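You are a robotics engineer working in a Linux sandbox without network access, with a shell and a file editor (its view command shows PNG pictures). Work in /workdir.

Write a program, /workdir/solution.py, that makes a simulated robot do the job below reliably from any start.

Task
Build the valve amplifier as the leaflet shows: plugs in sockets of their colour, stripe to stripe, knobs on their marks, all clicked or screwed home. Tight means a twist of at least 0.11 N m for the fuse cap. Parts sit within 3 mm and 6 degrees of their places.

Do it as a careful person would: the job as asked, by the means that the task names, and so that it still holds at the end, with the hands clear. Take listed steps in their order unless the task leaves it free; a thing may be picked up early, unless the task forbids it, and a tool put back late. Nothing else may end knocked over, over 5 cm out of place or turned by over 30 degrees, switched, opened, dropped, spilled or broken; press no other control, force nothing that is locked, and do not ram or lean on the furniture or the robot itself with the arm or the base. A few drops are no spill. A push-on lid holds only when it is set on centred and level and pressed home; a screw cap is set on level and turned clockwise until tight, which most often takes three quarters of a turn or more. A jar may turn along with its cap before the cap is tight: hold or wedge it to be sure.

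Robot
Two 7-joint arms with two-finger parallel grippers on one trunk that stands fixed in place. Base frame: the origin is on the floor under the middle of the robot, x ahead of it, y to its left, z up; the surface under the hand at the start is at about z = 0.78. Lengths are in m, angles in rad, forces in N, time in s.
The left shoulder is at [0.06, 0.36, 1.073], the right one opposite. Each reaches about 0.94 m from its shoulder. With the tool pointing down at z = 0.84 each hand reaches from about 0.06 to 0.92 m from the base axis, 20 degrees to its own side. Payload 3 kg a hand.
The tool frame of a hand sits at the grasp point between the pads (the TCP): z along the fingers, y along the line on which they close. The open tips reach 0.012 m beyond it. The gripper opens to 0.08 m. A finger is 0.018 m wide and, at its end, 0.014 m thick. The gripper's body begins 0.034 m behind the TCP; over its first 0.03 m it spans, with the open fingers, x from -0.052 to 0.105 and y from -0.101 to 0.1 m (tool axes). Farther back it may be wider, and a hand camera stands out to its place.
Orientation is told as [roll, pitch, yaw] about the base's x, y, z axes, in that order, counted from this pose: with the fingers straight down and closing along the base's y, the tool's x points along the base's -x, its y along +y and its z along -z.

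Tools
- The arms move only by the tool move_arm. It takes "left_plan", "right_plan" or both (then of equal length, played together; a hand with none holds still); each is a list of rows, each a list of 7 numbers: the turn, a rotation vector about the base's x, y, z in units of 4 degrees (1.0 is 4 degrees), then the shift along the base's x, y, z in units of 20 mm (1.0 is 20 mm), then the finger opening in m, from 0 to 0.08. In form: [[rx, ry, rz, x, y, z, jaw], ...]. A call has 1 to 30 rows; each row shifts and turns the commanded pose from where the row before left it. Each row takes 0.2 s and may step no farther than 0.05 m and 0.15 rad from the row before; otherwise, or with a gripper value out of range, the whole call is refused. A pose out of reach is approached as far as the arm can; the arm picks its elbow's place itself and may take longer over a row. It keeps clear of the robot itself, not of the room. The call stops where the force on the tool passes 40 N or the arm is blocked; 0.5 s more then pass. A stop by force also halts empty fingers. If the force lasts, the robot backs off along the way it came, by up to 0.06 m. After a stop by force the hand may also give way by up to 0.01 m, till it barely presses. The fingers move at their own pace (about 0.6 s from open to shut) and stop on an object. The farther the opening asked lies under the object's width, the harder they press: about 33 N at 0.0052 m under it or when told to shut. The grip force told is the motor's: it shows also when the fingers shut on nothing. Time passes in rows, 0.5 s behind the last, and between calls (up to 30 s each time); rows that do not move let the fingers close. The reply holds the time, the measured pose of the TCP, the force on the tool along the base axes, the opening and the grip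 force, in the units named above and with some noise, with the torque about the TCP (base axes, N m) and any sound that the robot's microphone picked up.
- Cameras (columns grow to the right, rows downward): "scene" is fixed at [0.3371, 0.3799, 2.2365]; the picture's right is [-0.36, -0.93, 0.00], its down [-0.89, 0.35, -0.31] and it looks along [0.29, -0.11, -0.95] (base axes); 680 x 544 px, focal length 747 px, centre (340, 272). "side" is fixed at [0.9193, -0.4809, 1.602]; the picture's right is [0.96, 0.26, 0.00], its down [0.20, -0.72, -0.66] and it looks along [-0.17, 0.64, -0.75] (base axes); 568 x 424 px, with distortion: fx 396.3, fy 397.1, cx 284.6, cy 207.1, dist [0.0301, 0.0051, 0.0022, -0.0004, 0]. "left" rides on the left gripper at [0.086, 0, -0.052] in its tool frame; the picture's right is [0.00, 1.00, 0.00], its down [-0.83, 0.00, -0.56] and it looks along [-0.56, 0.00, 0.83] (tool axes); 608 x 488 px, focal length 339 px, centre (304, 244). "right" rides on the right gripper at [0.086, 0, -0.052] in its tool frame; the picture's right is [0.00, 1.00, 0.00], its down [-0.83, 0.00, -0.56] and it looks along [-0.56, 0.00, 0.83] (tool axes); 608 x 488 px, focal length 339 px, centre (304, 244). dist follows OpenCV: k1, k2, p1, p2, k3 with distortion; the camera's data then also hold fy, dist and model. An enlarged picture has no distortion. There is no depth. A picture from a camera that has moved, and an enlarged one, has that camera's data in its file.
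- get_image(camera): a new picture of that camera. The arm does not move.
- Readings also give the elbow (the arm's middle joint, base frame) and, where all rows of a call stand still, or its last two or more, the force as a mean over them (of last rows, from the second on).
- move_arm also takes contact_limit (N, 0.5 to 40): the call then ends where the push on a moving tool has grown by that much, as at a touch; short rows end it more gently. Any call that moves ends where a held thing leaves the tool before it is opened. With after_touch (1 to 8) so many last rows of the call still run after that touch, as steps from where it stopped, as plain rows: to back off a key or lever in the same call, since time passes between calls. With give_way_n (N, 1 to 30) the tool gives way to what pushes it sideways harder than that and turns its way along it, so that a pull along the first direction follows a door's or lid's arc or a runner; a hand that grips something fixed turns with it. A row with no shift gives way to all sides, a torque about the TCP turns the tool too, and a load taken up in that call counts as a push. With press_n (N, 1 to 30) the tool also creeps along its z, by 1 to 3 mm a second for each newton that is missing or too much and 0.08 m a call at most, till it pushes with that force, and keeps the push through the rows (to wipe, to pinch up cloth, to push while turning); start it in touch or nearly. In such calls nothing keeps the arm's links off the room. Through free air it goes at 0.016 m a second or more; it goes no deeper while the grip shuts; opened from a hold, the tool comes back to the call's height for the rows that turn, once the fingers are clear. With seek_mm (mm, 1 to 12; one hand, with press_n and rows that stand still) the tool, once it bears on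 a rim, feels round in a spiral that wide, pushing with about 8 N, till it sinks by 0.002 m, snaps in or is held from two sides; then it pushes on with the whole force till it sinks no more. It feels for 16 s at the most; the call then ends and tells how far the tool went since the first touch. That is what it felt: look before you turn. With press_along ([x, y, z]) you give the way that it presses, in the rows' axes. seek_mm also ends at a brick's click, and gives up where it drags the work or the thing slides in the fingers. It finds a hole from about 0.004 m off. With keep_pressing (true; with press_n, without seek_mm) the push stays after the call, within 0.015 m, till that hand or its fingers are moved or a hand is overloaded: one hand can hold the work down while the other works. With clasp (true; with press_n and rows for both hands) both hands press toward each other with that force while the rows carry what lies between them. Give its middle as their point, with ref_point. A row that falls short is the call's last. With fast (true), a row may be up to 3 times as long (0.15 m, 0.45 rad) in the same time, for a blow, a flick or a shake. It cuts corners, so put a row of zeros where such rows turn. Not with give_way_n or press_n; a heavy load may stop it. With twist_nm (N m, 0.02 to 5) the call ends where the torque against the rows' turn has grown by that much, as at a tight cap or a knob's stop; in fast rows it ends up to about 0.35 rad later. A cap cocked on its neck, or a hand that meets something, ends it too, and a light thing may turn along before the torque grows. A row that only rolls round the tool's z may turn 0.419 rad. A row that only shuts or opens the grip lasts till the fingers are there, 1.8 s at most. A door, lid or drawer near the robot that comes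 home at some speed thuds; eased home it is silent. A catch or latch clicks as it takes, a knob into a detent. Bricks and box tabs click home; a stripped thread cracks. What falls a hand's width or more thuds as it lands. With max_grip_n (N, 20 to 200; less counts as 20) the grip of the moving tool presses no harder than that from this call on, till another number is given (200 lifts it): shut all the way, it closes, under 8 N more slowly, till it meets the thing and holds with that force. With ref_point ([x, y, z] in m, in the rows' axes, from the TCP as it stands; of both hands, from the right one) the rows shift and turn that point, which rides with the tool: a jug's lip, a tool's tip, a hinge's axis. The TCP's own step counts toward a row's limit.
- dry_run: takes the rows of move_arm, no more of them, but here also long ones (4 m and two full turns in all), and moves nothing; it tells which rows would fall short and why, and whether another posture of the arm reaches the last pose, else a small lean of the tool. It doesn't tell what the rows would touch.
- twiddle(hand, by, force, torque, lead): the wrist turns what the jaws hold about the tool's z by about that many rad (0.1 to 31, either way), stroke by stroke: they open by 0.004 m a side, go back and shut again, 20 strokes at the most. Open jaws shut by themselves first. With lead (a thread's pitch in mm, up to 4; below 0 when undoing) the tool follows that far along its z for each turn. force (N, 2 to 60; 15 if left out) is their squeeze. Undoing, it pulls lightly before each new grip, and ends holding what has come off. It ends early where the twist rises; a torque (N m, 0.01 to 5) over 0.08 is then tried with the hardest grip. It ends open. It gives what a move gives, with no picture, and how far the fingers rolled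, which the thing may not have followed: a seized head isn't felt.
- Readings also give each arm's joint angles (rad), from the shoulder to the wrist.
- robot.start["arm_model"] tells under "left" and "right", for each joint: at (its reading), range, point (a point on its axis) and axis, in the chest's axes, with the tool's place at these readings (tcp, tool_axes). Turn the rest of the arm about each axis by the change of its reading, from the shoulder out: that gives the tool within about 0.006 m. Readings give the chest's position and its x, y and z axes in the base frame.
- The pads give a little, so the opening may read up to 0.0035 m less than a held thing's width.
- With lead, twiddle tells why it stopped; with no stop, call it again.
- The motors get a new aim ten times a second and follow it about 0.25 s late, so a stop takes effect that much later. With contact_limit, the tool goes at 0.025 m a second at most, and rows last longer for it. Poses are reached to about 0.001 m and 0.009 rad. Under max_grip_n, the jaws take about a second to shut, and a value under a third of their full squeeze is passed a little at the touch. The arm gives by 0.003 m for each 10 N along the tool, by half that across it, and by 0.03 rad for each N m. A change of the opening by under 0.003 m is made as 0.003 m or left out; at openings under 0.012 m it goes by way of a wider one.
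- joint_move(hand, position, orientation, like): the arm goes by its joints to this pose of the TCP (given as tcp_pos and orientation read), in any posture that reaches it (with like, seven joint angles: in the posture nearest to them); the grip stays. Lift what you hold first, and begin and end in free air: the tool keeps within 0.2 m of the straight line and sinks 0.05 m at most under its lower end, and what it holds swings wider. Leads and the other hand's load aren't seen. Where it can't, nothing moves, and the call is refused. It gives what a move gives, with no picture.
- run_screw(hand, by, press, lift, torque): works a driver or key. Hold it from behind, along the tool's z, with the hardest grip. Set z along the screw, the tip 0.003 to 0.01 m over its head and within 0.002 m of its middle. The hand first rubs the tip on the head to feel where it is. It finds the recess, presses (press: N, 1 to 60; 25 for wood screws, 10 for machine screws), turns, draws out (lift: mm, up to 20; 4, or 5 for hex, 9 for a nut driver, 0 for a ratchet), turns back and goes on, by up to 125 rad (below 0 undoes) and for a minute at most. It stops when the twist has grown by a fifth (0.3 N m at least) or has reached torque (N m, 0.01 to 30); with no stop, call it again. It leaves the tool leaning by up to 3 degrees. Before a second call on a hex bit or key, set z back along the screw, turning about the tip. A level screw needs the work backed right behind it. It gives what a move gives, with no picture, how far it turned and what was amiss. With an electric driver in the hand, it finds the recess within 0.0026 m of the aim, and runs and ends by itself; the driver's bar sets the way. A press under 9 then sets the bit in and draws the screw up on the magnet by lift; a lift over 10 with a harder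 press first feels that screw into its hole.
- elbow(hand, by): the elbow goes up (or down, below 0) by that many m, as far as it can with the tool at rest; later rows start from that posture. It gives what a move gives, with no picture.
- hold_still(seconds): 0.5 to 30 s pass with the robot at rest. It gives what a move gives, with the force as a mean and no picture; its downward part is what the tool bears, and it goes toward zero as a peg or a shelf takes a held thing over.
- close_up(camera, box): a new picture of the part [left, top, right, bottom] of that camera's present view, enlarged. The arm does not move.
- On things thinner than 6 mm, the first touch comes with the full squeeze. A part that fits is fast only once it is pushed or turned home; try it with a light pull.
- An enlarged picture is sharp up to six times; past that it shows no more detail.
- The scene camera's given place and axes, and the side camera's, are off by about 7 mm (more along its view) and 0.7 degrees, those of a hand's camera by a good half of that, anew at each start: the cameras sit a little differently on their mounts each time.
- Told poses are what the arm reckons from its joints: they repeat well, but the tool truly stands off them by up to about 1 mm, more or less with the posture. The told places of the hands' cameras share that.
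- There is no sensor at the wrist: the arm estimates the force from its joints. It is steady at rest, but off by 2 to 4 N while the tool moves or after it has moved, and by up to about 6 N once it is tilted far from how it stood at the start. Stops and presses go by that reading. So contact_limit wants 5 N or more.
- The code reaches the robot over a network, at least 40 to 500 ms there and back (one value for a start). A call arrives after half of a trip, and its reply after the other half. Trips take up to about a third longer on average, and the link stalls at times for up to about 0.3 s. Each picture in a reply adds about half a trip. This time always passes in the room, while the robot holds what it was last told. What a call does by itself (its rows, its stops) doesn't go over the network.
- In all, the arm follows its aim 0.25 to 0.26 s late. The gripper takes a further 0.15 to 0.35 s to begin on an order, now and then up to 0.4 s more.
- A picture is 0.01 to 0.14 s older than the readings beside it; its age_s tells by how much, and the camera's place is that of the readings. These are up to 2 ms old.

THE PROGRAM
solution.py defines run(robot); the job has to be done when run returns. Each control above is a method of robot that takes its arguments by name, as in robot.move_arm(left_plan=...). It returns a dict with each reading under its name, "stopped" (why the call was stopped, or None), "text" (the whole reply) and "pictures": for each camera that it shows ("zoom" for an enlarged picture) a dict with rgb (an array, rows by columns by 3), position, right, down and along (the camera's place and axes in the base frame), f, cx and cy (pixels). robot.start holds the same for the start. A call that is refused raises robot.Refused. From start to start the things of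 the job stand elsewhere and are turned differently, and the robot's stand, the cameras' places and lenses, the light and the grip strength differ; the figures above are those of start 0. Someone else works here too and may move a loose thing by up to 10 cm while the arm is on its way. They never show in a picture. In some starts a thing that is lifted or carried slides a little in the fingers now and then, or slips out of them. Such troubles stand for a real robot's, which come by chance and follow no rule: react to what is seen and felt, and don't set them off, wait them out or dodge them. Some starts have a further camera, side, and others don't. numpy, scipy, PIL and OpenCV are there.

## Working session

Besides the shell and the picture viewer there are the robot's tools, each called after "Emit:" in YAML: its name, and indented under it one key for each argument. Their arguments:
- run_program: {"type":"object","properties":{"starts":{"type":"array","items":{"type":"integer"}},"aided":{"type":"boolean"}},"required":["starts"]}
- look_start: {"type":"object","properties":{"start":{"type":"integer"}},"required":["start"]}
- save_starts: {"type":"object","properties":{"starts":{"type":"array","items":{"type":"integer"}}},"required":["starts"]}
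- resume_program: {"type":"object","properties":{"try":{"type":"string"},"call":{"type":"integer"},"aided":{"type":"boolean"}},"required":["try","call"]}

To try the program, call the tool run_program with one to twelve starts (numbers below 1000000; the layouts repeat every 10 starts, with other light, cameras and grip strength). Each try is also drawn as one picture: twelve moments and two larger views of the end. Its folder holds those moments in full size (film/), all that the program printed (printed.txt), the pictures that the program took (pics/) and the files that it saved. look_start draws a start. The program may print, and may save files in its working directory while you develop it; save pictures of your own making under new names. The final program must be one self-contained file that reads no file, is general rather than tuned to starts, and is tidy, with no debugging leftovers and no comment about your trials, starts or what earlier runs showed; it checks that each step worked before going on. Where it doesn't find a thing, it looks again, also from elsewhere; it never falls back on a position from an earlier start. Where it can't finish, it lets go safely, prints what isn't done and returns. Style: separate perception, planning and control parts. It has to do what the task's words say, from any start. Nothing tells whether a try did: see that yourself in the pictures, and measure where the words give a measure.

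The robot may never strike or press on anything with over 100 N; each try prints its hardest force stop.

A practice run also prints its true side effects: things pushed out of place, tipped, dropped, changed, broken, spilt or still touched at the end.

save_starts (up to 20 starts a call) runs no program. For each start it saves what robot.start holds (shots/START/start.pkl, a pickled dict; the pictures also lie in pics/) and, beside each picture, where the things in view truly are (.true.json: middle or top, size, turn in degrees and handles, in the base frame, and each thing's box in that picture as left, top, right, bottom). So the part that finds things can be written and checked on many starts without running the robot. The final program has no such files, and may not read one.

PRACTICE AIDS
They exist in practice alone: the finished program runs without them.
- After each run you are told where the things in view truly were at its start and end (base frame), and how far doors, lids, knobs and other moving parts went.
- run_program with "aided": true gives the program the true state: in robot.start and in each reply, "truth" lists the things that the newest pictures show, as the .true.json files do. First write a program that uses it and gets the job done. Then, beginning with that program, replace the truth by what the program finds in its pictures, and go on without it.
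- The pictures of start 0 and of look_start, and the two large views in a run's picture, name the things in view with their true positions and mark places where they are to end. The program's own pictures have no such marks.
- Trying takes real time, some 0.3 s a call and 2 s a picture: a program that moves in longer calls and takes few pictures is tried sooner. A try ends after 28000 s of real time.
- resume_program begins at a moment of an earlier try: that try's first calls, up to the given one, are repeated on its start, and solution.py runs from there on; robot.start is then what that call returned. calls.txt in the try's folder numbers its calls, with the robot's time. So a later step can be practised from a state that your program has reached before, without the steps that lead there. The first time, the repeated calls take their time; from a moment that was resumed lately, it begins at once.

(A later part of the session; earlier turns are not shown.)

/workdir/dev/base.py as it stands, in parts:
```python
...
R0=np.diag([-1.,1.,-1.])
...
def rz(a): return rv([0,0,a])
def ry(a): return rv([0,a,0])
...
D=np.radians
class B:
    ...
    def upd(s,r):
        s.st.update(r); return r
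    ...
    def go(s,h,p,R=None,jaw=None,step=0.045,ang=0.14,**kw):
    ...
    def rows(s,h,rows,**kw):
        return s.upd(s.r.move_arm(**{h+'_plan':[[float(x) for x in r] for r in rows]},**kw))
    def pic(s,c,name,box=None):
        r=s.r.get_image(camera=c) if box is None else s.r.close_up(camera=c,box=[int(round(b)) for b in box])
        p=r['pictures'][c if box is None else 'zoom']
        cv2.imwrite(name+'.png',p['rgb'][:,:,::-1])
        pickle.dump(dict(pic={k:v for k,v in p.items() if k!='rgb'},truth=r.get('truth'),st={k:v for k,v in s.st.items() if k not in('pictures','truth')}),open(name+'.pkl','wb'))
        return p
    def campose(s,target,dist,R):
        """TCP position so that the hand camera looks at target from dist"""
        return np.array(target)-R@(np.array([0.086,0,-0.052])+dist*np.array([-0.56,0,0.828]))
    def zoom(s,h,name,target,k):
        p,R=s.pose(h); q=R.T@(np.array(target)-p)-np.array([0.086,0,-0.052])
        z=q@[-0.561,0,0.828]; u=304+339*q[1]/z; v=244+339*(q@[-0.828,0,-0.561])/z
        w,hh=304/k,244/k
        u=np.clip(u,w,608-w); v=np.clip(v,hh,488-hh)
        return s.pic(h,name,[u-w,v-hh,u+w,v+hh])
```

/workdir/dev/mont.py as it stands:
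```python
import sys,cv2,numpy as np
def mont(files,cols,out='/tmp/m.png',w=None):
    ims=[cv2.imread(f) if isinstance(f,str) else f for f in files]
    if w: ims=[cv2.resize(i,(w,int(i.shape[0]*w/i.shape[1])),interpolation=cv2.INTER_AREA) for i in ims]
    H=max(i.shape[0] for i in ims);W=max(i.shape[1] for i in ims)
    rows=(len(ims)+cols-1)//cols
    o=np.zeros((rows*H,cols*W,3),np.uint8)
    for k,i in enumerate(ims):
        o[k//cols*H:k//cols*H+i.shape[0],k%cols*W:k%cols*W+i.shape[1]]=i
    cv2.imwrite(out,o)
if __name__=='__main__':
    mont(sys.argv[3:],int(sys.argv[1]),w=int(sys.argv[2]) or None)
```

View /tmp/m1.png

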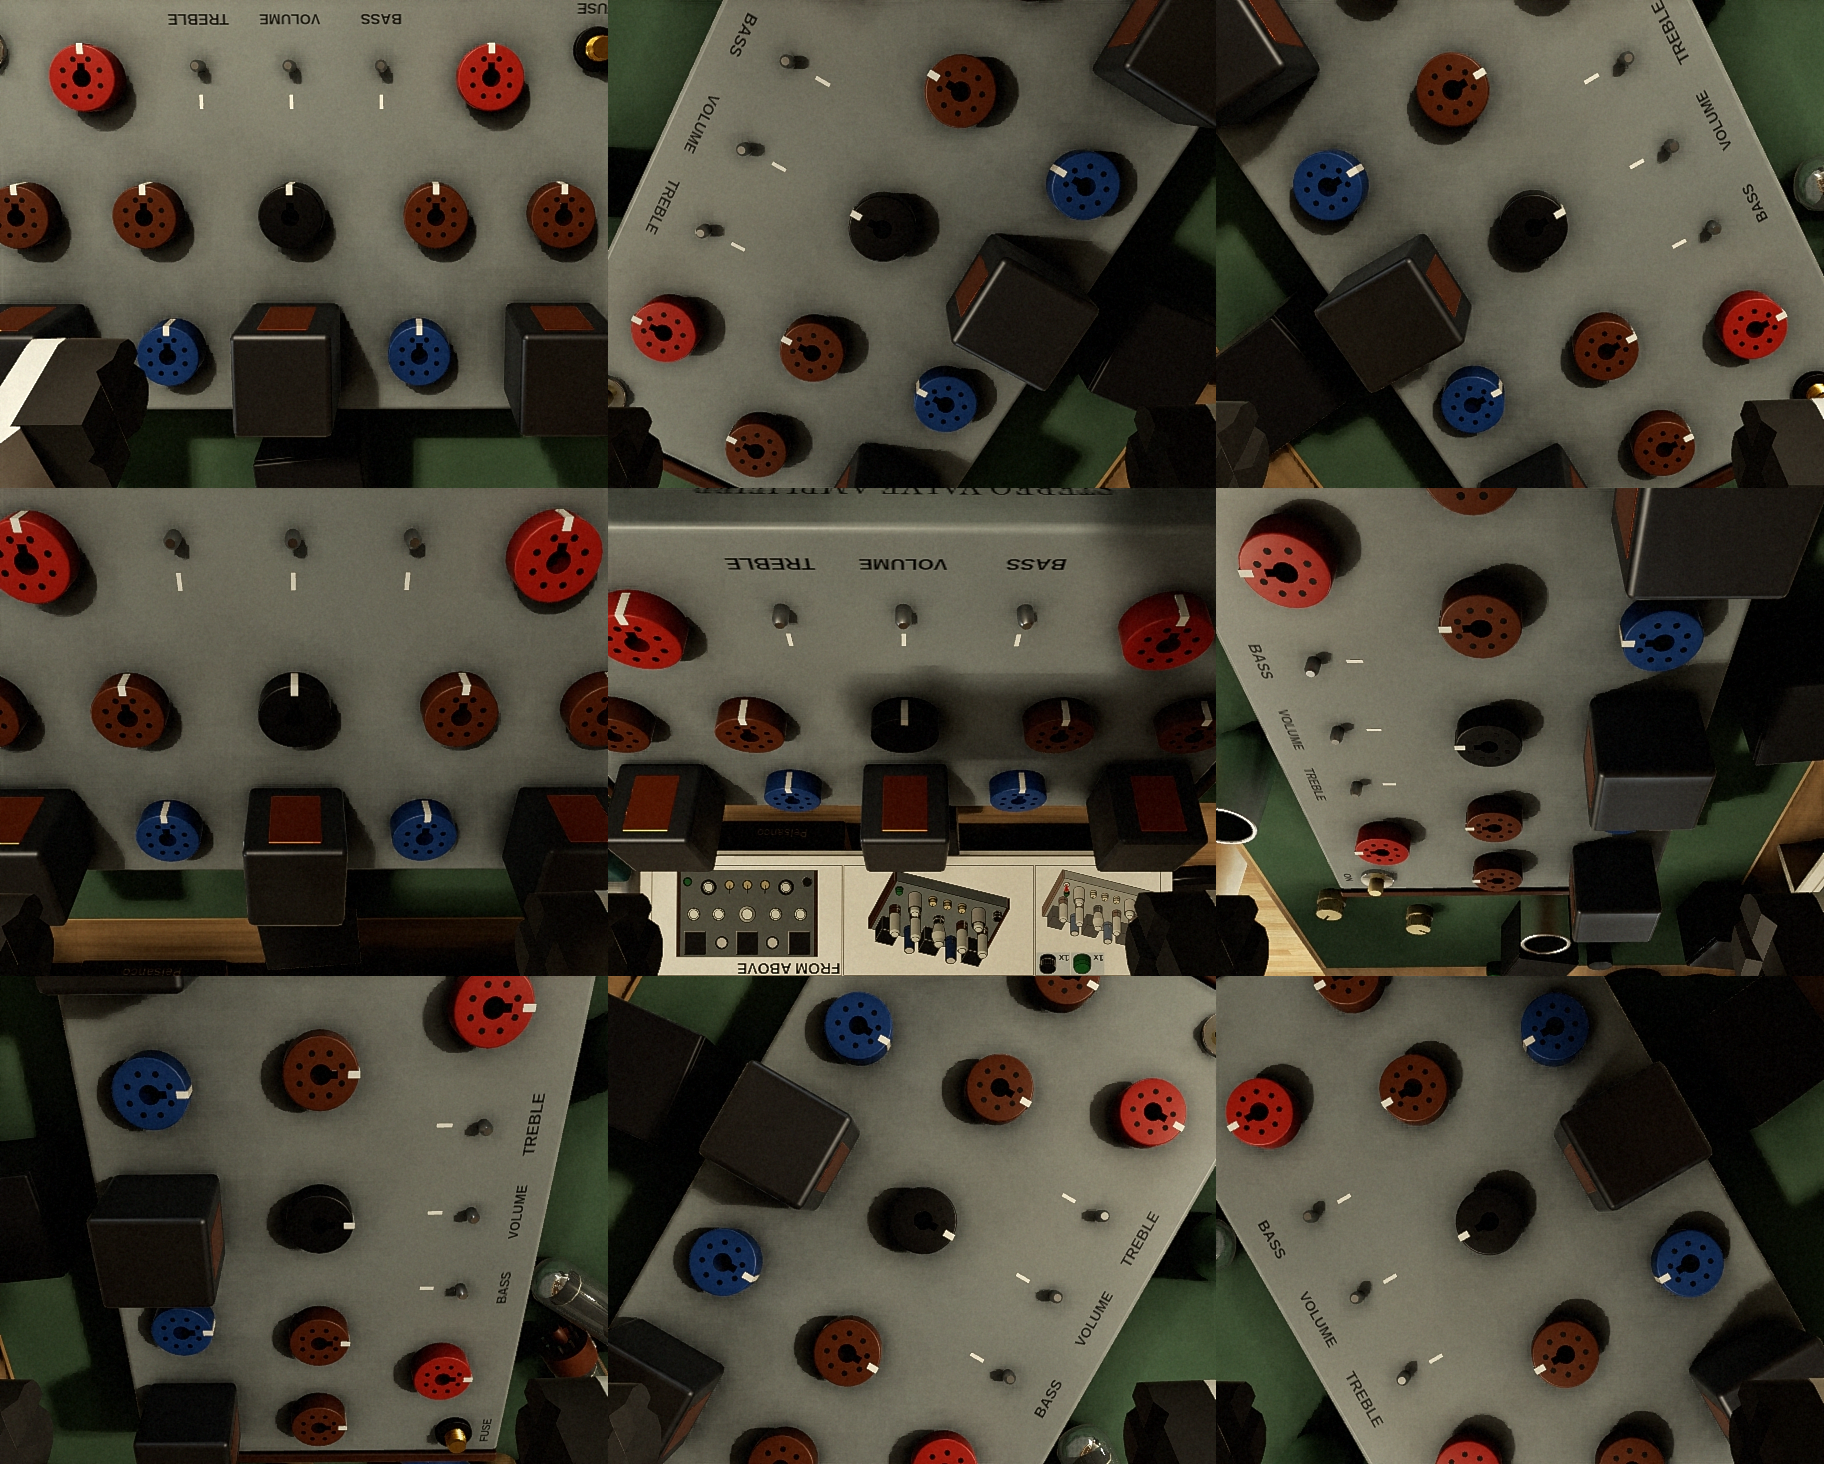

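View /tmp/m.png

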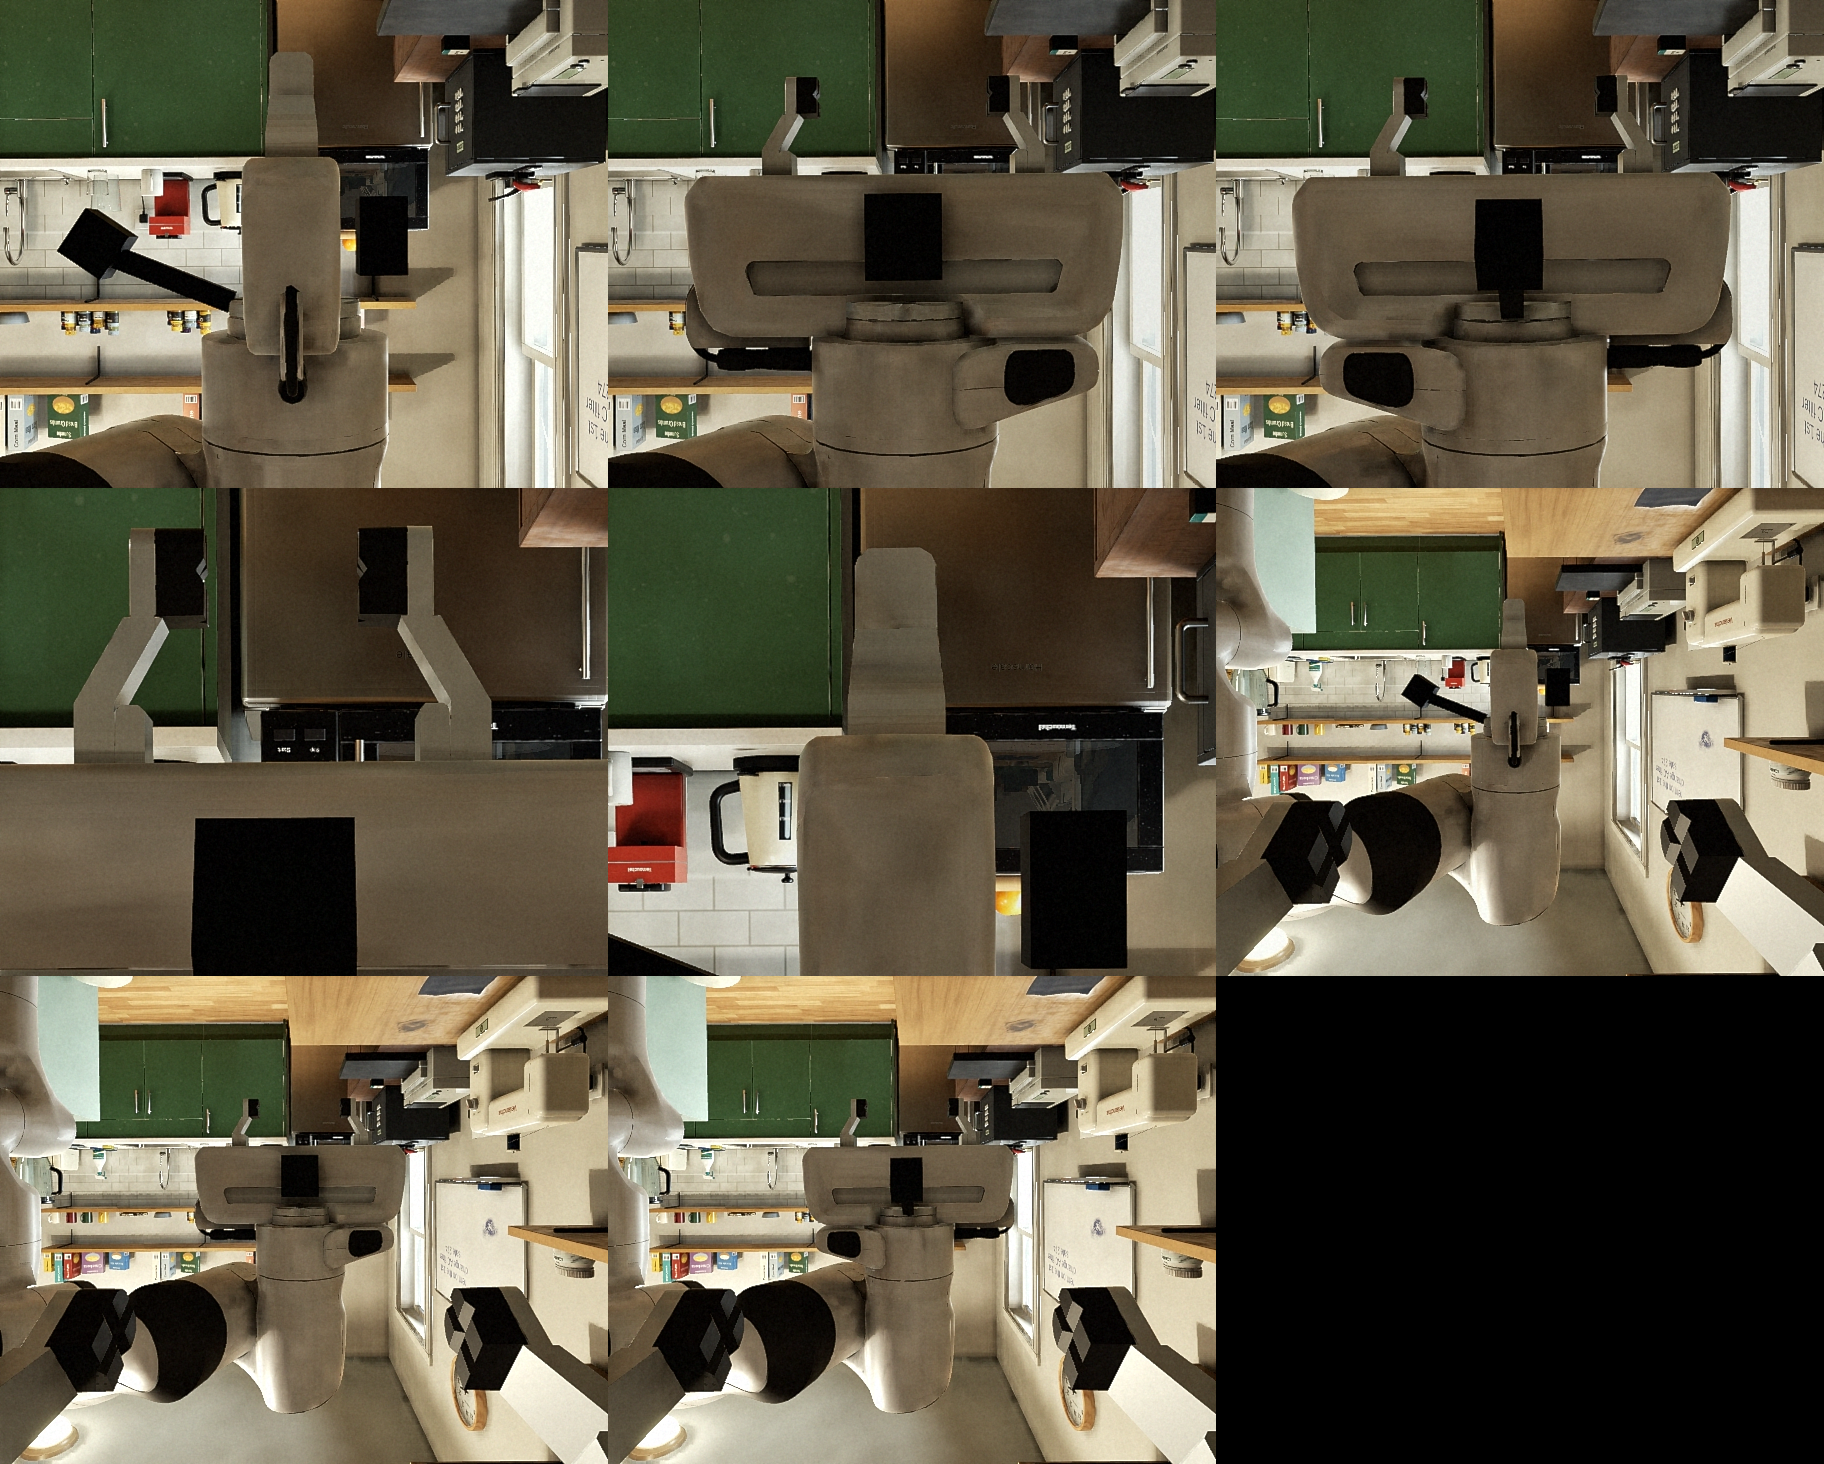

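```bash
cd /workdir && cat > dev/off.py <<'E'
import numpy as np,cv2,pickle,glob,sys
from scipy.spatial.transform import Rotation as Rot
from scipy.optimize import least_squares
sys.path.insert(0,'/workdir/dev')
from mont import mont
np.set_printoptions(precision=4,suppress=True,linewidth=200)
class V:
    def __init__(s,name,corr=np.zeros(6)):
        d=pickle.load(open(name+'.pkl','rb')); s.d=d; p=d['pic']; s.img=cv2.imread(name+'.png')
        M=np.array([p['right'],p['down'],p['along']]).T; U,_,Vt=np.linalg.svd(M); s.R0=U@Vt; s.p0=np.array(p['position'])
        s.f=p['f']; s.c=np.array([p['cx'],p['cy']])-0.5; s.set(corr)
    def set(s,c):
        s.R=s.R0@Rot.from_rotvec(c[3:6]).as_matrix(); s.p=s.p0+s.R0@c[:3]; return s
    def proj(s,P):
        q=(np.asarray(P)-s.p)@s.R; return q[...,:2]/q[...,2:]*s.f+s.c
    def ray(s,uv):
        uv=np.asarray(uv,float); return np.concatenate([(uv-s.c)/s.f,np.ones(uv.shape[:-1]+(1,))],-1)@s.R.T
    def onz(s,uv,z):
        r=s.ray(uv); return s.p+r*((z-s.p[2])/r[...,2:])
    def rect(s,c,half,res,e1=(0,-1,0),e2=(-1,0,0)):
        h=np.broadcast_to(half,2)
        a=np.arange(-round(h[0]/res),round(h[0]/res)+1)*res;b=np.arange(-round(h[1]/res),round(h[1]/res)+1)*res
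        P=np.array(c)+a[None,:,None]*np.array(e1)+b[:,None,None]*np.array(e2)
        uv=s.proj(P).astype(np.float32); return cv2.remap(s.img,uv[...,0],uv[...,1],cv2.INTER_CUBIC)
def tri(obs):
    A=np.zeros((3,3));b=np.zeros(3)
    for v,uv in obs:
        r=v.ray(uv);r/=np.linalg.norm(r);M=np.eye(3)-np.outer(r,r);A+=M;b+=M@v.p
    return np.linalg.solve(A,b)
E
cat > /tmp/t.py <<'E'
import sys; sys.path.insert(0,'dev')
from off import *
vs=[V(f'runs/004_start0/d{i}') for i in range(9)]
def o(i,x,y): return vs[i],(x-608*(i%3),y-488*(i//3))
pts=dict(
redR=[o(0,81,77),o(1,661,332),o(3,22,563),o(5,1382,850),o(6,493,1008),o(7,1153,1112)],
redL=[o(0,491,77),o(2,1751,327),o(3,559,563),o(5,1285,573),o(6,441,1378),o(8,1259,1112)],
brR=[o(0,144,217),o(1,812,353),o(3,127,718),o(5,1491,828),o(6,320,1074),o(7,999,1087)],
brL=[o(0,435,217),o(1,960,91),o(2,1606,351),o(3,460,718),o(5,1480,628),o(6,318,1343),o(7,847,1353),o(8,1412,1087)],
blR=[o(0,167,356),o(1,945,405),o(2,1328,186),o(3,166,838),o(6,149,1095),o(7,857,1025),o(8,1688,1263)],
blL=[o(0,419,356),o(1,1085,186),o(2,1472,405),o(3,424,838),o(5,1663,643),o(7,723,1263),o(8,1554,1025)])
pts['brR']+= [o(2,1452,90),o(8,1565,1353)]
P0=np.array([tri(v) for v in pts.values()]);print(P0)
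def res(x):
    for v in vs:v.set(x)
    return np.concatenate([v.proj(x[6+3*k:9+3*k])-uv for k,ob in enumerate(pts.values()) for v,uv in ob])
r=least_squares(res,np.r_[np.zeros(6),P0.ravel()]);print(r.x[:6],r.x[6:].reshape(-1,3),r.fun.std())
np.save('/tmp/corr.npy',r.x[:6])
P=r.x[6:].reshape(-1,3)
ims=[vs[i].rect(P[k],0.02,0.0001) for k in(0,2,4) for i in (0,1,6,7)]
mont(ims,4)
E
python3 /tmp/t.py
```

```text
[[0.6628 0.0851 0.8354]
 [0.6629 0.2875 0.8363]
 [0.7332 0.1136 0.8361]
 [0.7328 0.2616 0.8358]
 [0.8085 0.1216 0.834 ]
 [0.8058 0.2536 0.8361]]
[ 0.003   0.0031  0.0007 -0.0088  0.007   0.0059] [[0.6655 0.0915 0.8453]
 [0.6658 0.2872 0.845 ]
 [0.7335 0.1178 0.8455]
 [0.7335 0.2614 0.8452]
 [0.805  0.1257 0.8451]
 [0.8052 0.2536 0.8453]] 0.7944141665552181
```

View /tmp/m.png

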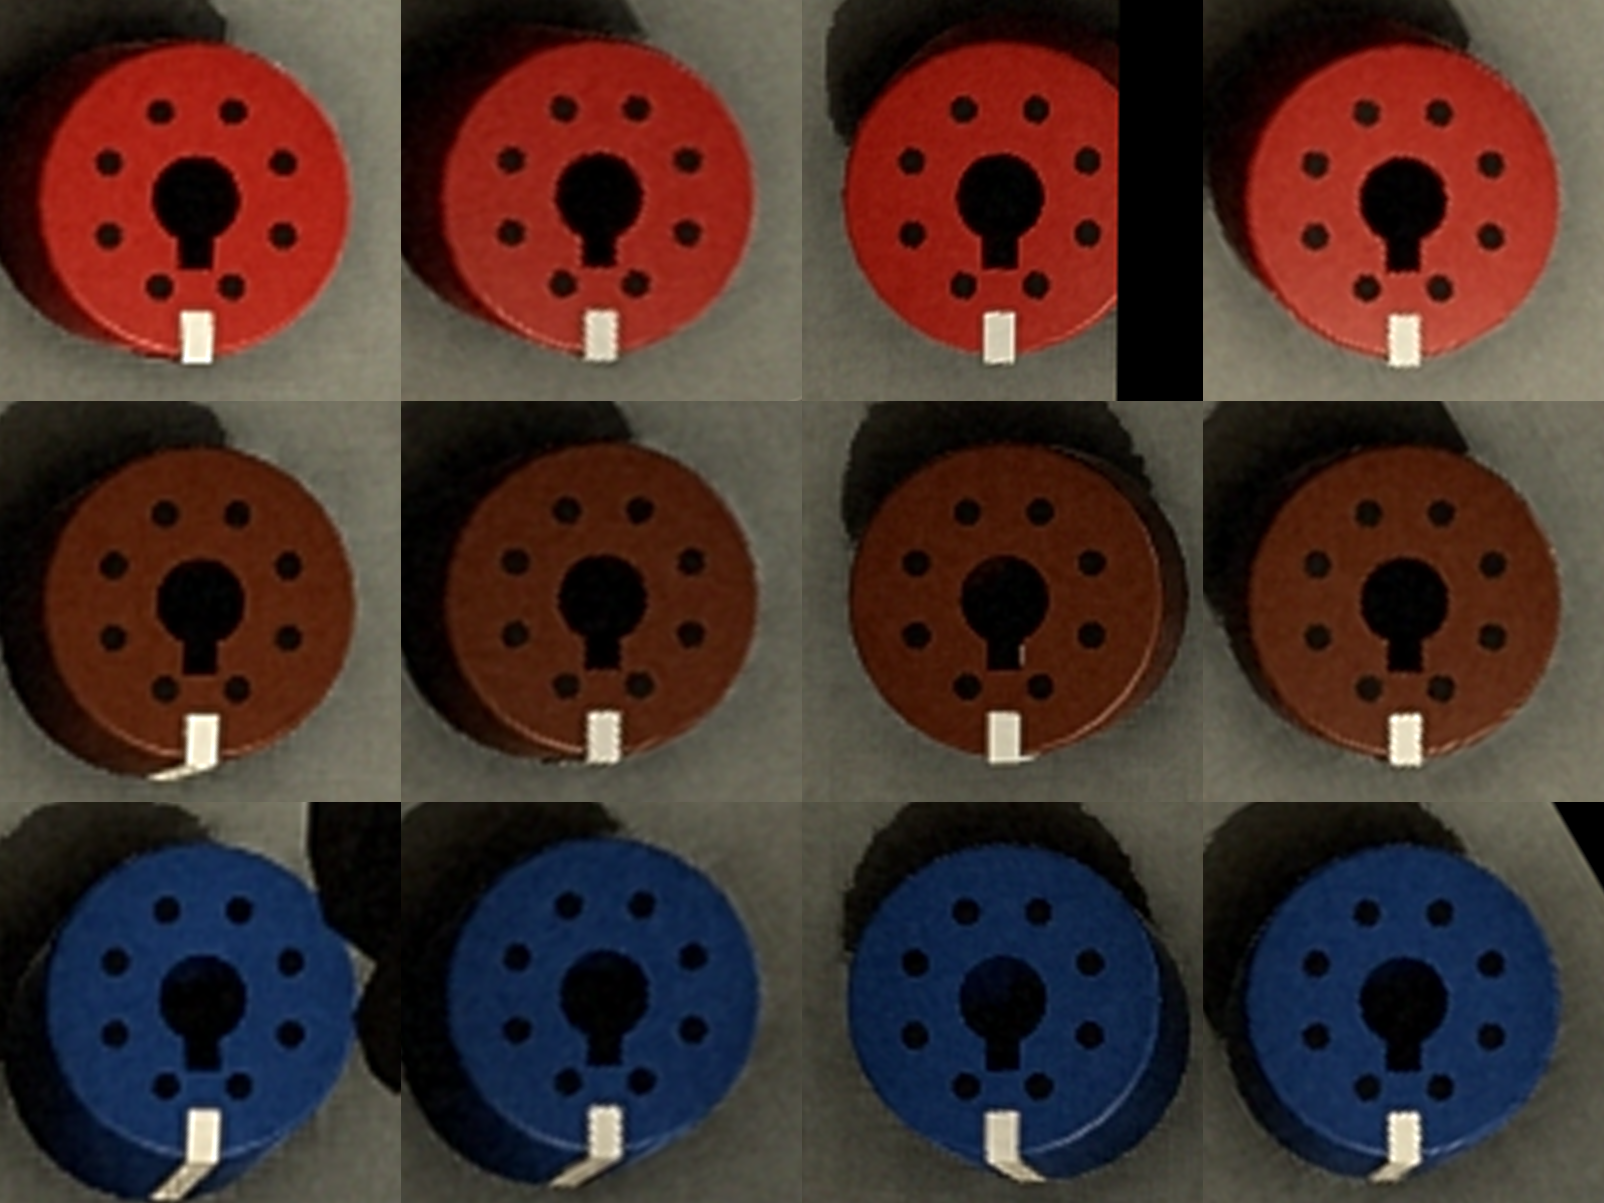

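```bash
cd /workdir && cat > /tmp/t.py <<'E'
import sys; sys.path.insert(0,'dev')
from off import *
corr=np.load('/tmp/corr.npy')
vs=[V(f'runs/004_start0/{c}{i}',corr) for c in 'dc' for i in range(9)]
O=np.array([0.7335,0.1895,0.8452])
S=np.array([[-.068,-.098,0],[-.068,.098,0],[0,-.072,0],[0,.072,0],[0,-.135,0],[0,.135,0],[.072,-.064,0],[.072,.064,0]])+O
def templ(res,half=0.0145):
    a=np.arange(-round(half/res)*4-1.5,round(half/res)*4+2)*res/4
    X,Y=np.meshgrid(a,a); t=np.ones_like(X)
    t[np.hypot(X,Y)<.0044]=0; t[(abs(X)<.0017)&(Y>0)&(Y<.007)]=0
    for k in range(8):
        an=np.pi/8+k*np.pi/4; t[np.hypot(X-.0095*np.cos(an),Y-.0095*np.sin(an))<.0013]=0.15
    m=(np.hypot(X,Y)<.0135)&~((abs(X)<.0025)&(Y>.0103))
    n=len(a)//4
    return cv2.resize(t.astype(np.float32),(n,n),interpolation=cv2.INTER_AREA),cv2.resize(m.astype(np.float32),(n,n),interpolation=cv2.INTER_NEAREST)
res=0.0002;T,M=templ(res);T=cv2.GaussianBlur(T,(0,0),1.5)
obs=[]
for vi,v in enumerate(vs):
    for k,s in enumerate(S):
        im=v.rect(s,0.0145+0.003,res).astype(np.float32).max(2)
        c=cv2.matchTemplate(im,T,cv2.TM_CCOEFF_NORMED,mask=M); c=np.nan_to_num(c,posinf=0,neginf=0)
        _,mx,_,(i,j)=cv2.minMaxLoc(c)
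        if mx>0.85 and 0<i<c.shape[1]-1 and 0<j<c.shape[0]-1:
            dx=.5*(c[j,i-1]-c[j,i+1])/(c[j,i-1]+c[j,i+1]-2*mx);dy=.5*(c[j-1,i]-c[j+1,i])/(c[j-1,i]+c[j+1,i]-2*mx)
            h=(c.shape[0]-1)/2
            P=s+np.array([-(j+dy-h),-(i+dx-h),0])*res
            obs.append((vi,k,v.proj(P)))
print(len(obs))
def f(x):
    for v in vs:v.set(x)
    return np.concatenate([(vs[vi].proj(x[6+3*k:9+3*k])-uv)/vs[vi].f*300 for vi,k,uv in obs])
r=least_squares(f,np.r_[corr,S.ravel()]);P=r.x[6:].reshape(-1,3);print(r.x[:6],r.fun.std(),P[2:6].mean(0));print((P-P[2:6].mean(0))*1000)
e=r.fun.reshape(-1,2)
for vi in range(18):
    ee=e[[o[0]==vi for o in obs]];print(vi,len(ee),ee.mean(0),ee.std(0))
np.save('/tmp/corr2.npy',r.x[:6])
O=P[2:6].mean(0)
mont([vs[i].rect(O-[0,0,.012],(.2,.14),.0004) for i in(9,13,14,16)],2)
E
python3 /tmp/t.py
```

```text
122
[ 0.0034  0.005   0.0019 -0.0024  0.0046  0.002 ] 0.24664705428754846 [0.7336 0.1896 0.8454]
[[ -67.1432  -97.5826    0.3998]
 [ -68.0246   97.0928   -0.0202]
 [   0.2771  -71.5101    0.1701]
 [  -0.3046   71.5048   -0.1206]
 [   0.5564 -134.1135    0.2457]
 [  -0.5288  134.1188   -0.2953]
 [  71.795   -63.3217   -0.1762]
 [  71.3146   63.8263   -0.254 ]]
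0 7 [0.0802 0.0399] [0.0495 0.0656]
1 6 [ 0.1079 -0.1582] [0.0269 0.0538]
2 6 [-0.0503  0.1667] [0.0316 0.0417]
3 5 [0.0844 0.1129] [0.0609 0.0465]
4 5 [-0.6631  0.1956] [0.0418 0.0698]
5 5 [-0.3424 -0.4324] [0.0825 0.031 ]
6 7 [ 0.2143 -0.046 ] [0.0511 0.0344]
7 5 [0.1305 0.0556] [0.0673 0.0232]
8 5 [ 0.2975 -0.1749] [0.0602 0.0542]
9 8 [0.0691 0.0703] [0.0399 0.0749]
10 8 [ 0.1019 -0.0744] [0.0238 0.0626]
11 8 [0.0922 0.1853] [0.0395 0.0567]
12 8 [0.0412 0.1081] [0.0557 0.0483]
13 8 [-0.6628  0.3056] [0.0683 0.0671]
14 7 [-0.3768 -0.3768] [0.0541 0.0352]
15 8 [ 0.2175 -0.0133] [0.0558 0.0429]
16 8 [0.1935 0.0377] [0.0787 0.0347]
17 8 [ 0.341  -0.1218] [0.045  0.0678]
```

View /tmp/m.png

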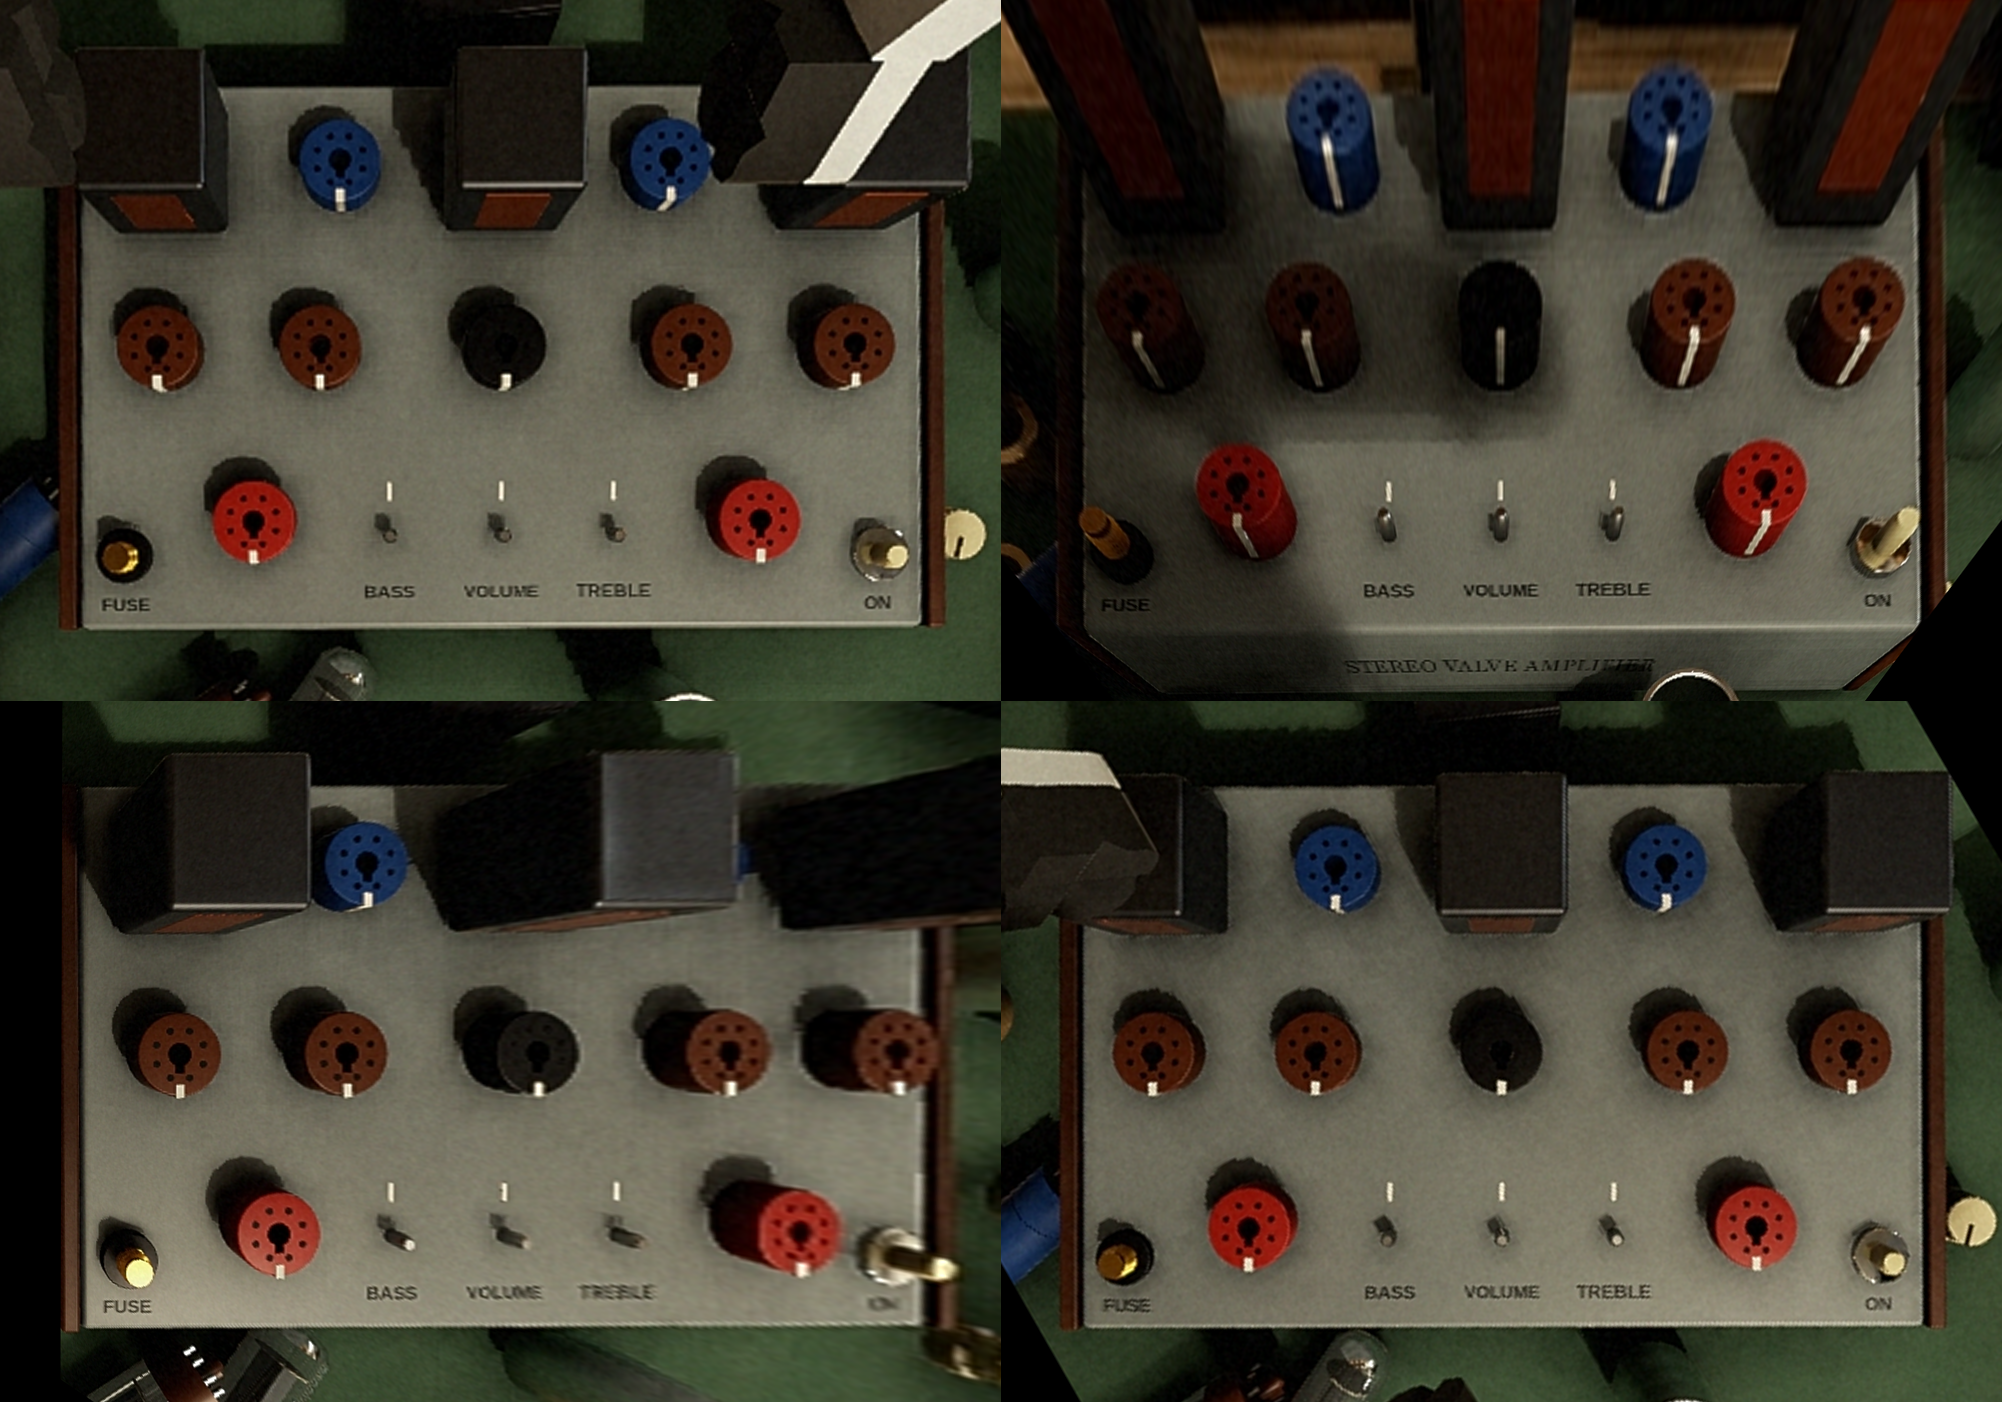

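```bash
cd /workdir && cat > dev/e3.py <<'E'
def run(robot):
    b=B(robot)
    O=np.array([0.7336,0.1896,0.83])
    b.go('right',[0.55,-0.3,1.09])
    def show(t): 
        s=b.st; print(t,s['time_s'],s['left_tcp_pos'],s['left_orientation'],s['left_ft_force'],s['left_moment'],s['stopped'])
    b.go('left',[0.62,0.2,1.0]); show('go')
    for i in range(3): b.rows('left',[[0,0,0,0,0,0,.08]]); show('zero')
    for i in range(5): b.rows('left',[[0,0,0,0.015,0,0,.08]]); show('x+.3')
    for i in range(5): b.rows('left',[[0,0,0,-0.015,0,0,.08]]); show('x-.3')
    for i in range(4): b.rows('left',[[0,0,0,0,0.025,0,.08]]); show('y+.5')
    for i in range(4): b.rows('left',[[0,0,0,0,0,-0.25,.08]]); show('z-5')
    for i in range(4): b.rows('left',[[0,0.05,0,0,0,0,.08]]); show('ry+.0035')
    for i in range(4): b.go('left',[0.65,0.25,1.0],R0); show('go')
    r=robot.dry_run(left_plan=[[0,0,0,15,0,0,.08]]); print(r)
    r=robot.dry_run(left_plan=[[0,0,0,1,0,0,.08]]); print(r)
    r=robot.dry_run(left_plan=[[0,0,20,1,0,0,.08],[0,0,20,1,0,0,.08]]); print(r)
    r=b.upd(robot.joint_move(hand='left',position=[0.6,0.25,1.05],orientation=[0,0,2.9])); print(r['text'])
    r=b.upd(robot.joint_move(hand='left',position=[0.6,0.25,1.05],orientation=[0,0,0])); show('jm')
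    i=0
    for nm,q in [('f',[-.082,.151,.01]),('s',[-.072,.045,.005]),('j',[-.082,-.151,.01])]:
      for k,(yaw,pit,dist) in enumerate([(0,34,0.2),(0,-30,0.2),(-90,-10,0.2)]):
        R=rz(D(yaw))@ry(D(pit))@R0
        r=b.go('left',b.campose(O+q,dist,R),R)
        b.pic('left',nm+'o%d'%k); b.zoom('left',nm+'z%d'%k,O+q,6)
      b.go('left',[0.62,0.2,1.0],R0)
E
cat dev/base.py dev/e3.py > solution.py
```

```text
(no output)
```

Emit:
run_program:
  starts: [0]
  aided: true

```text
start 0: the program ran to its end; ended at 77 s after 66 calls; force stops 0; side effects: none; picture: runs/005_start0/film.png
truly, at the start (base frame, m): transformer cover middle [0.924, -0.095, 0.814], turned 167.0 degrees; transformer cover middle [0.764, -0.13, 0.814], turned -18.0 degrees; transformer cover middle [0.893, 0.197, 0.814], turned -174.0 degrees; valve shield middle [0.768, -0.056, 0.816], turned 98.0 degrees; valve shield middle [0.579, 0.119, 0.816], turned -125.0 degrees; power valve middle [0.562, 0.277, 0.803], turned 46.0 degrees; power valve middle [0.561, 0.332, 0.803], turned -156.0 degrees; power valve middle [0.65, 0.591, 0.803], turned -21.0 degrees; power valve middle [0.808, 0.582, 0.803], turned 170.0 degrees; rectifier valve middle [0.788, 0.465, 0.809], turned 169.0 degrees; driver valve middle [0.716, 0.567, 0.803], turned 174.0 degrees; driver valve middle [0.555, 0.591, 0.803], turned 108.0 degrees; capacitor can middle [0.655, 0.402, 0.804], turned -139.0 degrees; capacitor can middle [0.537, 0.44, 0.803], turned 73.0 degrees; control knob middle [0.658, -0.016, 0.797], turned 75.0 degrees; control knob middle [0.657, -0.112, 0.797], turned -130.0 degrees
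truly, at the end (base frame, m): transformer cover middle [0.924, -0.095, 0.814], turned 167.0 degrees; transformer cover middle [0.764, -0.13, 0.814], turned -18.0 degrees; transformer cover middle [0.893, 0.197, 0.814], turned -174.0 degrees; valve shield middle [0.768, -0.056, 0.816], turned 98.0 degrees; valve shield middle [0.579, 0.119, 0.816], turned -125.0 degrees; power valve middle [0.562, 0.277, 0.803], turned 46.0 degrees; power valve middle [0.561, 0.332, 0.803], turned -156.0 degrees; power valve middle [0.65, 0.591, 0.803], turned -21.0 degrees; power valve middle [0.808, 0.582, 0.803], turned 170.0 degrees; rectifier valve middle [0.788, 0.465, 0.809], turned 169.0 degrees; driver valve middle [0.716, 0.567, 0.803], turned 174.0 degrees; driver valve middle [0.555, 0.591, 0.803], turned 108.0 degrees; capacitor can middle [0.655, 0.402, 0.804], turned -139.0 degrees; capacitor can middle [0.537, 0.44, 0.803], turned 73.0 degrees; control knob middle [0.658, -0.016, 0.797], turned 75.0 degrees; control knob middle [0.657, -0.112, 0.797], turned -130.0 degrees
 'size': [0.039, 0.037, 0.056], 'yaw': -125.0, 'tilt': 0, 'foot_top_z': [0.788, 0.844]}, {'name': 'power valve', 'centre': [0.562, 0.277, 0.803], 'size': [0.031, 0.031, 0.106], 'yaw': 46.0, 'tilt': 91, 'foot_top_z': [0.786, 0.82]}, {'name': 'power valve', 'centre': [0.561, 0.332, 0.803], 'size': [0.031, 0.031, 0.106], 'yaw': -156.0, 'tilt': 91, 'foot_top_z': [0.786, 0.82]}, {'name': 'power valve', 'centre': [0.65, 0.591, 0.803], 'size': [0.031, 0.031, 0.106], 'yaw': -21.0, 'tilt': 91, 'foot_top_z': [0.786, 0.82]}, {'name': 'power valve', 'centre': [0.808, 0.582, 0.803], 'size': [0.031, 0.031, 0.106], 'yaw': 170.0, 'tilt': 91, 'foot_top_z': [0.784, 0.822]}, {'name': 'rectifier valve', 'centre': [0.788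, 0.465, 0.809], 'size': [0.042, 0.041, 0.106], 'yaw': 169.0, 'tilt': 92, 'foot_top_z': [0.786, 0.832]}, {'name': 'driver valve', 'centre': [0.716, 0.567, 0.803], 'size': [0.031, 0.031, 0.074], 'yaw': 174.0, 'tilt': 92, 'foot_top_z': [0.783, 0.823]}, {'name': 'driver valve', 'centre': [0.555, 0.591, 0.803], 'size': [0.031, 0.031, 0.074], 'yaw': 108.0, 'tilt': 92, 'foot_top_z': [0.783, 0.823]}, {'name': 'capacitor can', 'centre': [0.655, 0.402, 0.804], 'size': [0.031, 0.031, 0.082], 'yaw': -139.0, 'tilt': 90, 'foot_top_z': [0.784, 0.823]}, {'name': 'capacitor can', 'centre': [0.537, 0.44, 0.803], 'size': [0.031, 0.031, 0.082], 'yaw': 73.0, 'tilt': 90, 'foot_top_z': [0.785, 0.822]}, {'name': 'control knob', 'centre': [0.658, -0.016, 0.797], 'size': [0.024, 0.024, 0.019], 'yaw': 75.0, 'tilt': 0, 'foot_top_z': [0.788, 0.807]}, {'name': 'control knob', 'centre': [0.657, -0.112, 0.797], 'size': [0.024, 0.024, 0.019], 'yaw': -130.0, 'tilt': 0, 'foot_top_z': [0.788, 0.807]}], 'pictures': {}}
time_s: 34.2
left_tcp_pos: [0.6003, 0.2502, 1.0498]
left_orientation: [0.002, 0.0, 2.897]
left_ft_force: [0.1, -0.7, -2.0]
left_moment: [0.16, 0.04, 0.18]
left_width: 0.08
left_grasp_force: 0.0
left_joint angles: [-0.117, 0.033, 0.321, 2.087, -0.01, 1.023, -3.178]
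left_elbow: [0.1509, 0.345, 1.386]
right_tcp_pos: [0.5498, -0.3001, 1.0904]
right_orientation: [0.0, 0.0, 0.0]
right_ft_force: [0.4, -0.8, 1.0]
right_moment: [0.19, 0.32, -0.16]
right_width: 0.08
right_grasp_force: 0.0
right_joint angles: [0.133, -0.175, -0.009, 2.218, -0.002, 1.098, 0.124]
right_elbow: [0.0859, -0.3571, 1.3989]
chest position: [-0.0, -0.0001, 1.0729]
chest axes: [[1.0, 0.0, 0.0], [0.0, 1.0, 0.0], [0.0, 0.0, 1.0]]
jm 39.6 [0.6, 0.2503, 1.0497] [0.0, 0.0, -0.002] [-2.3, 1.3, -1.1] [-0.1, -0.12, 0.03] None
```

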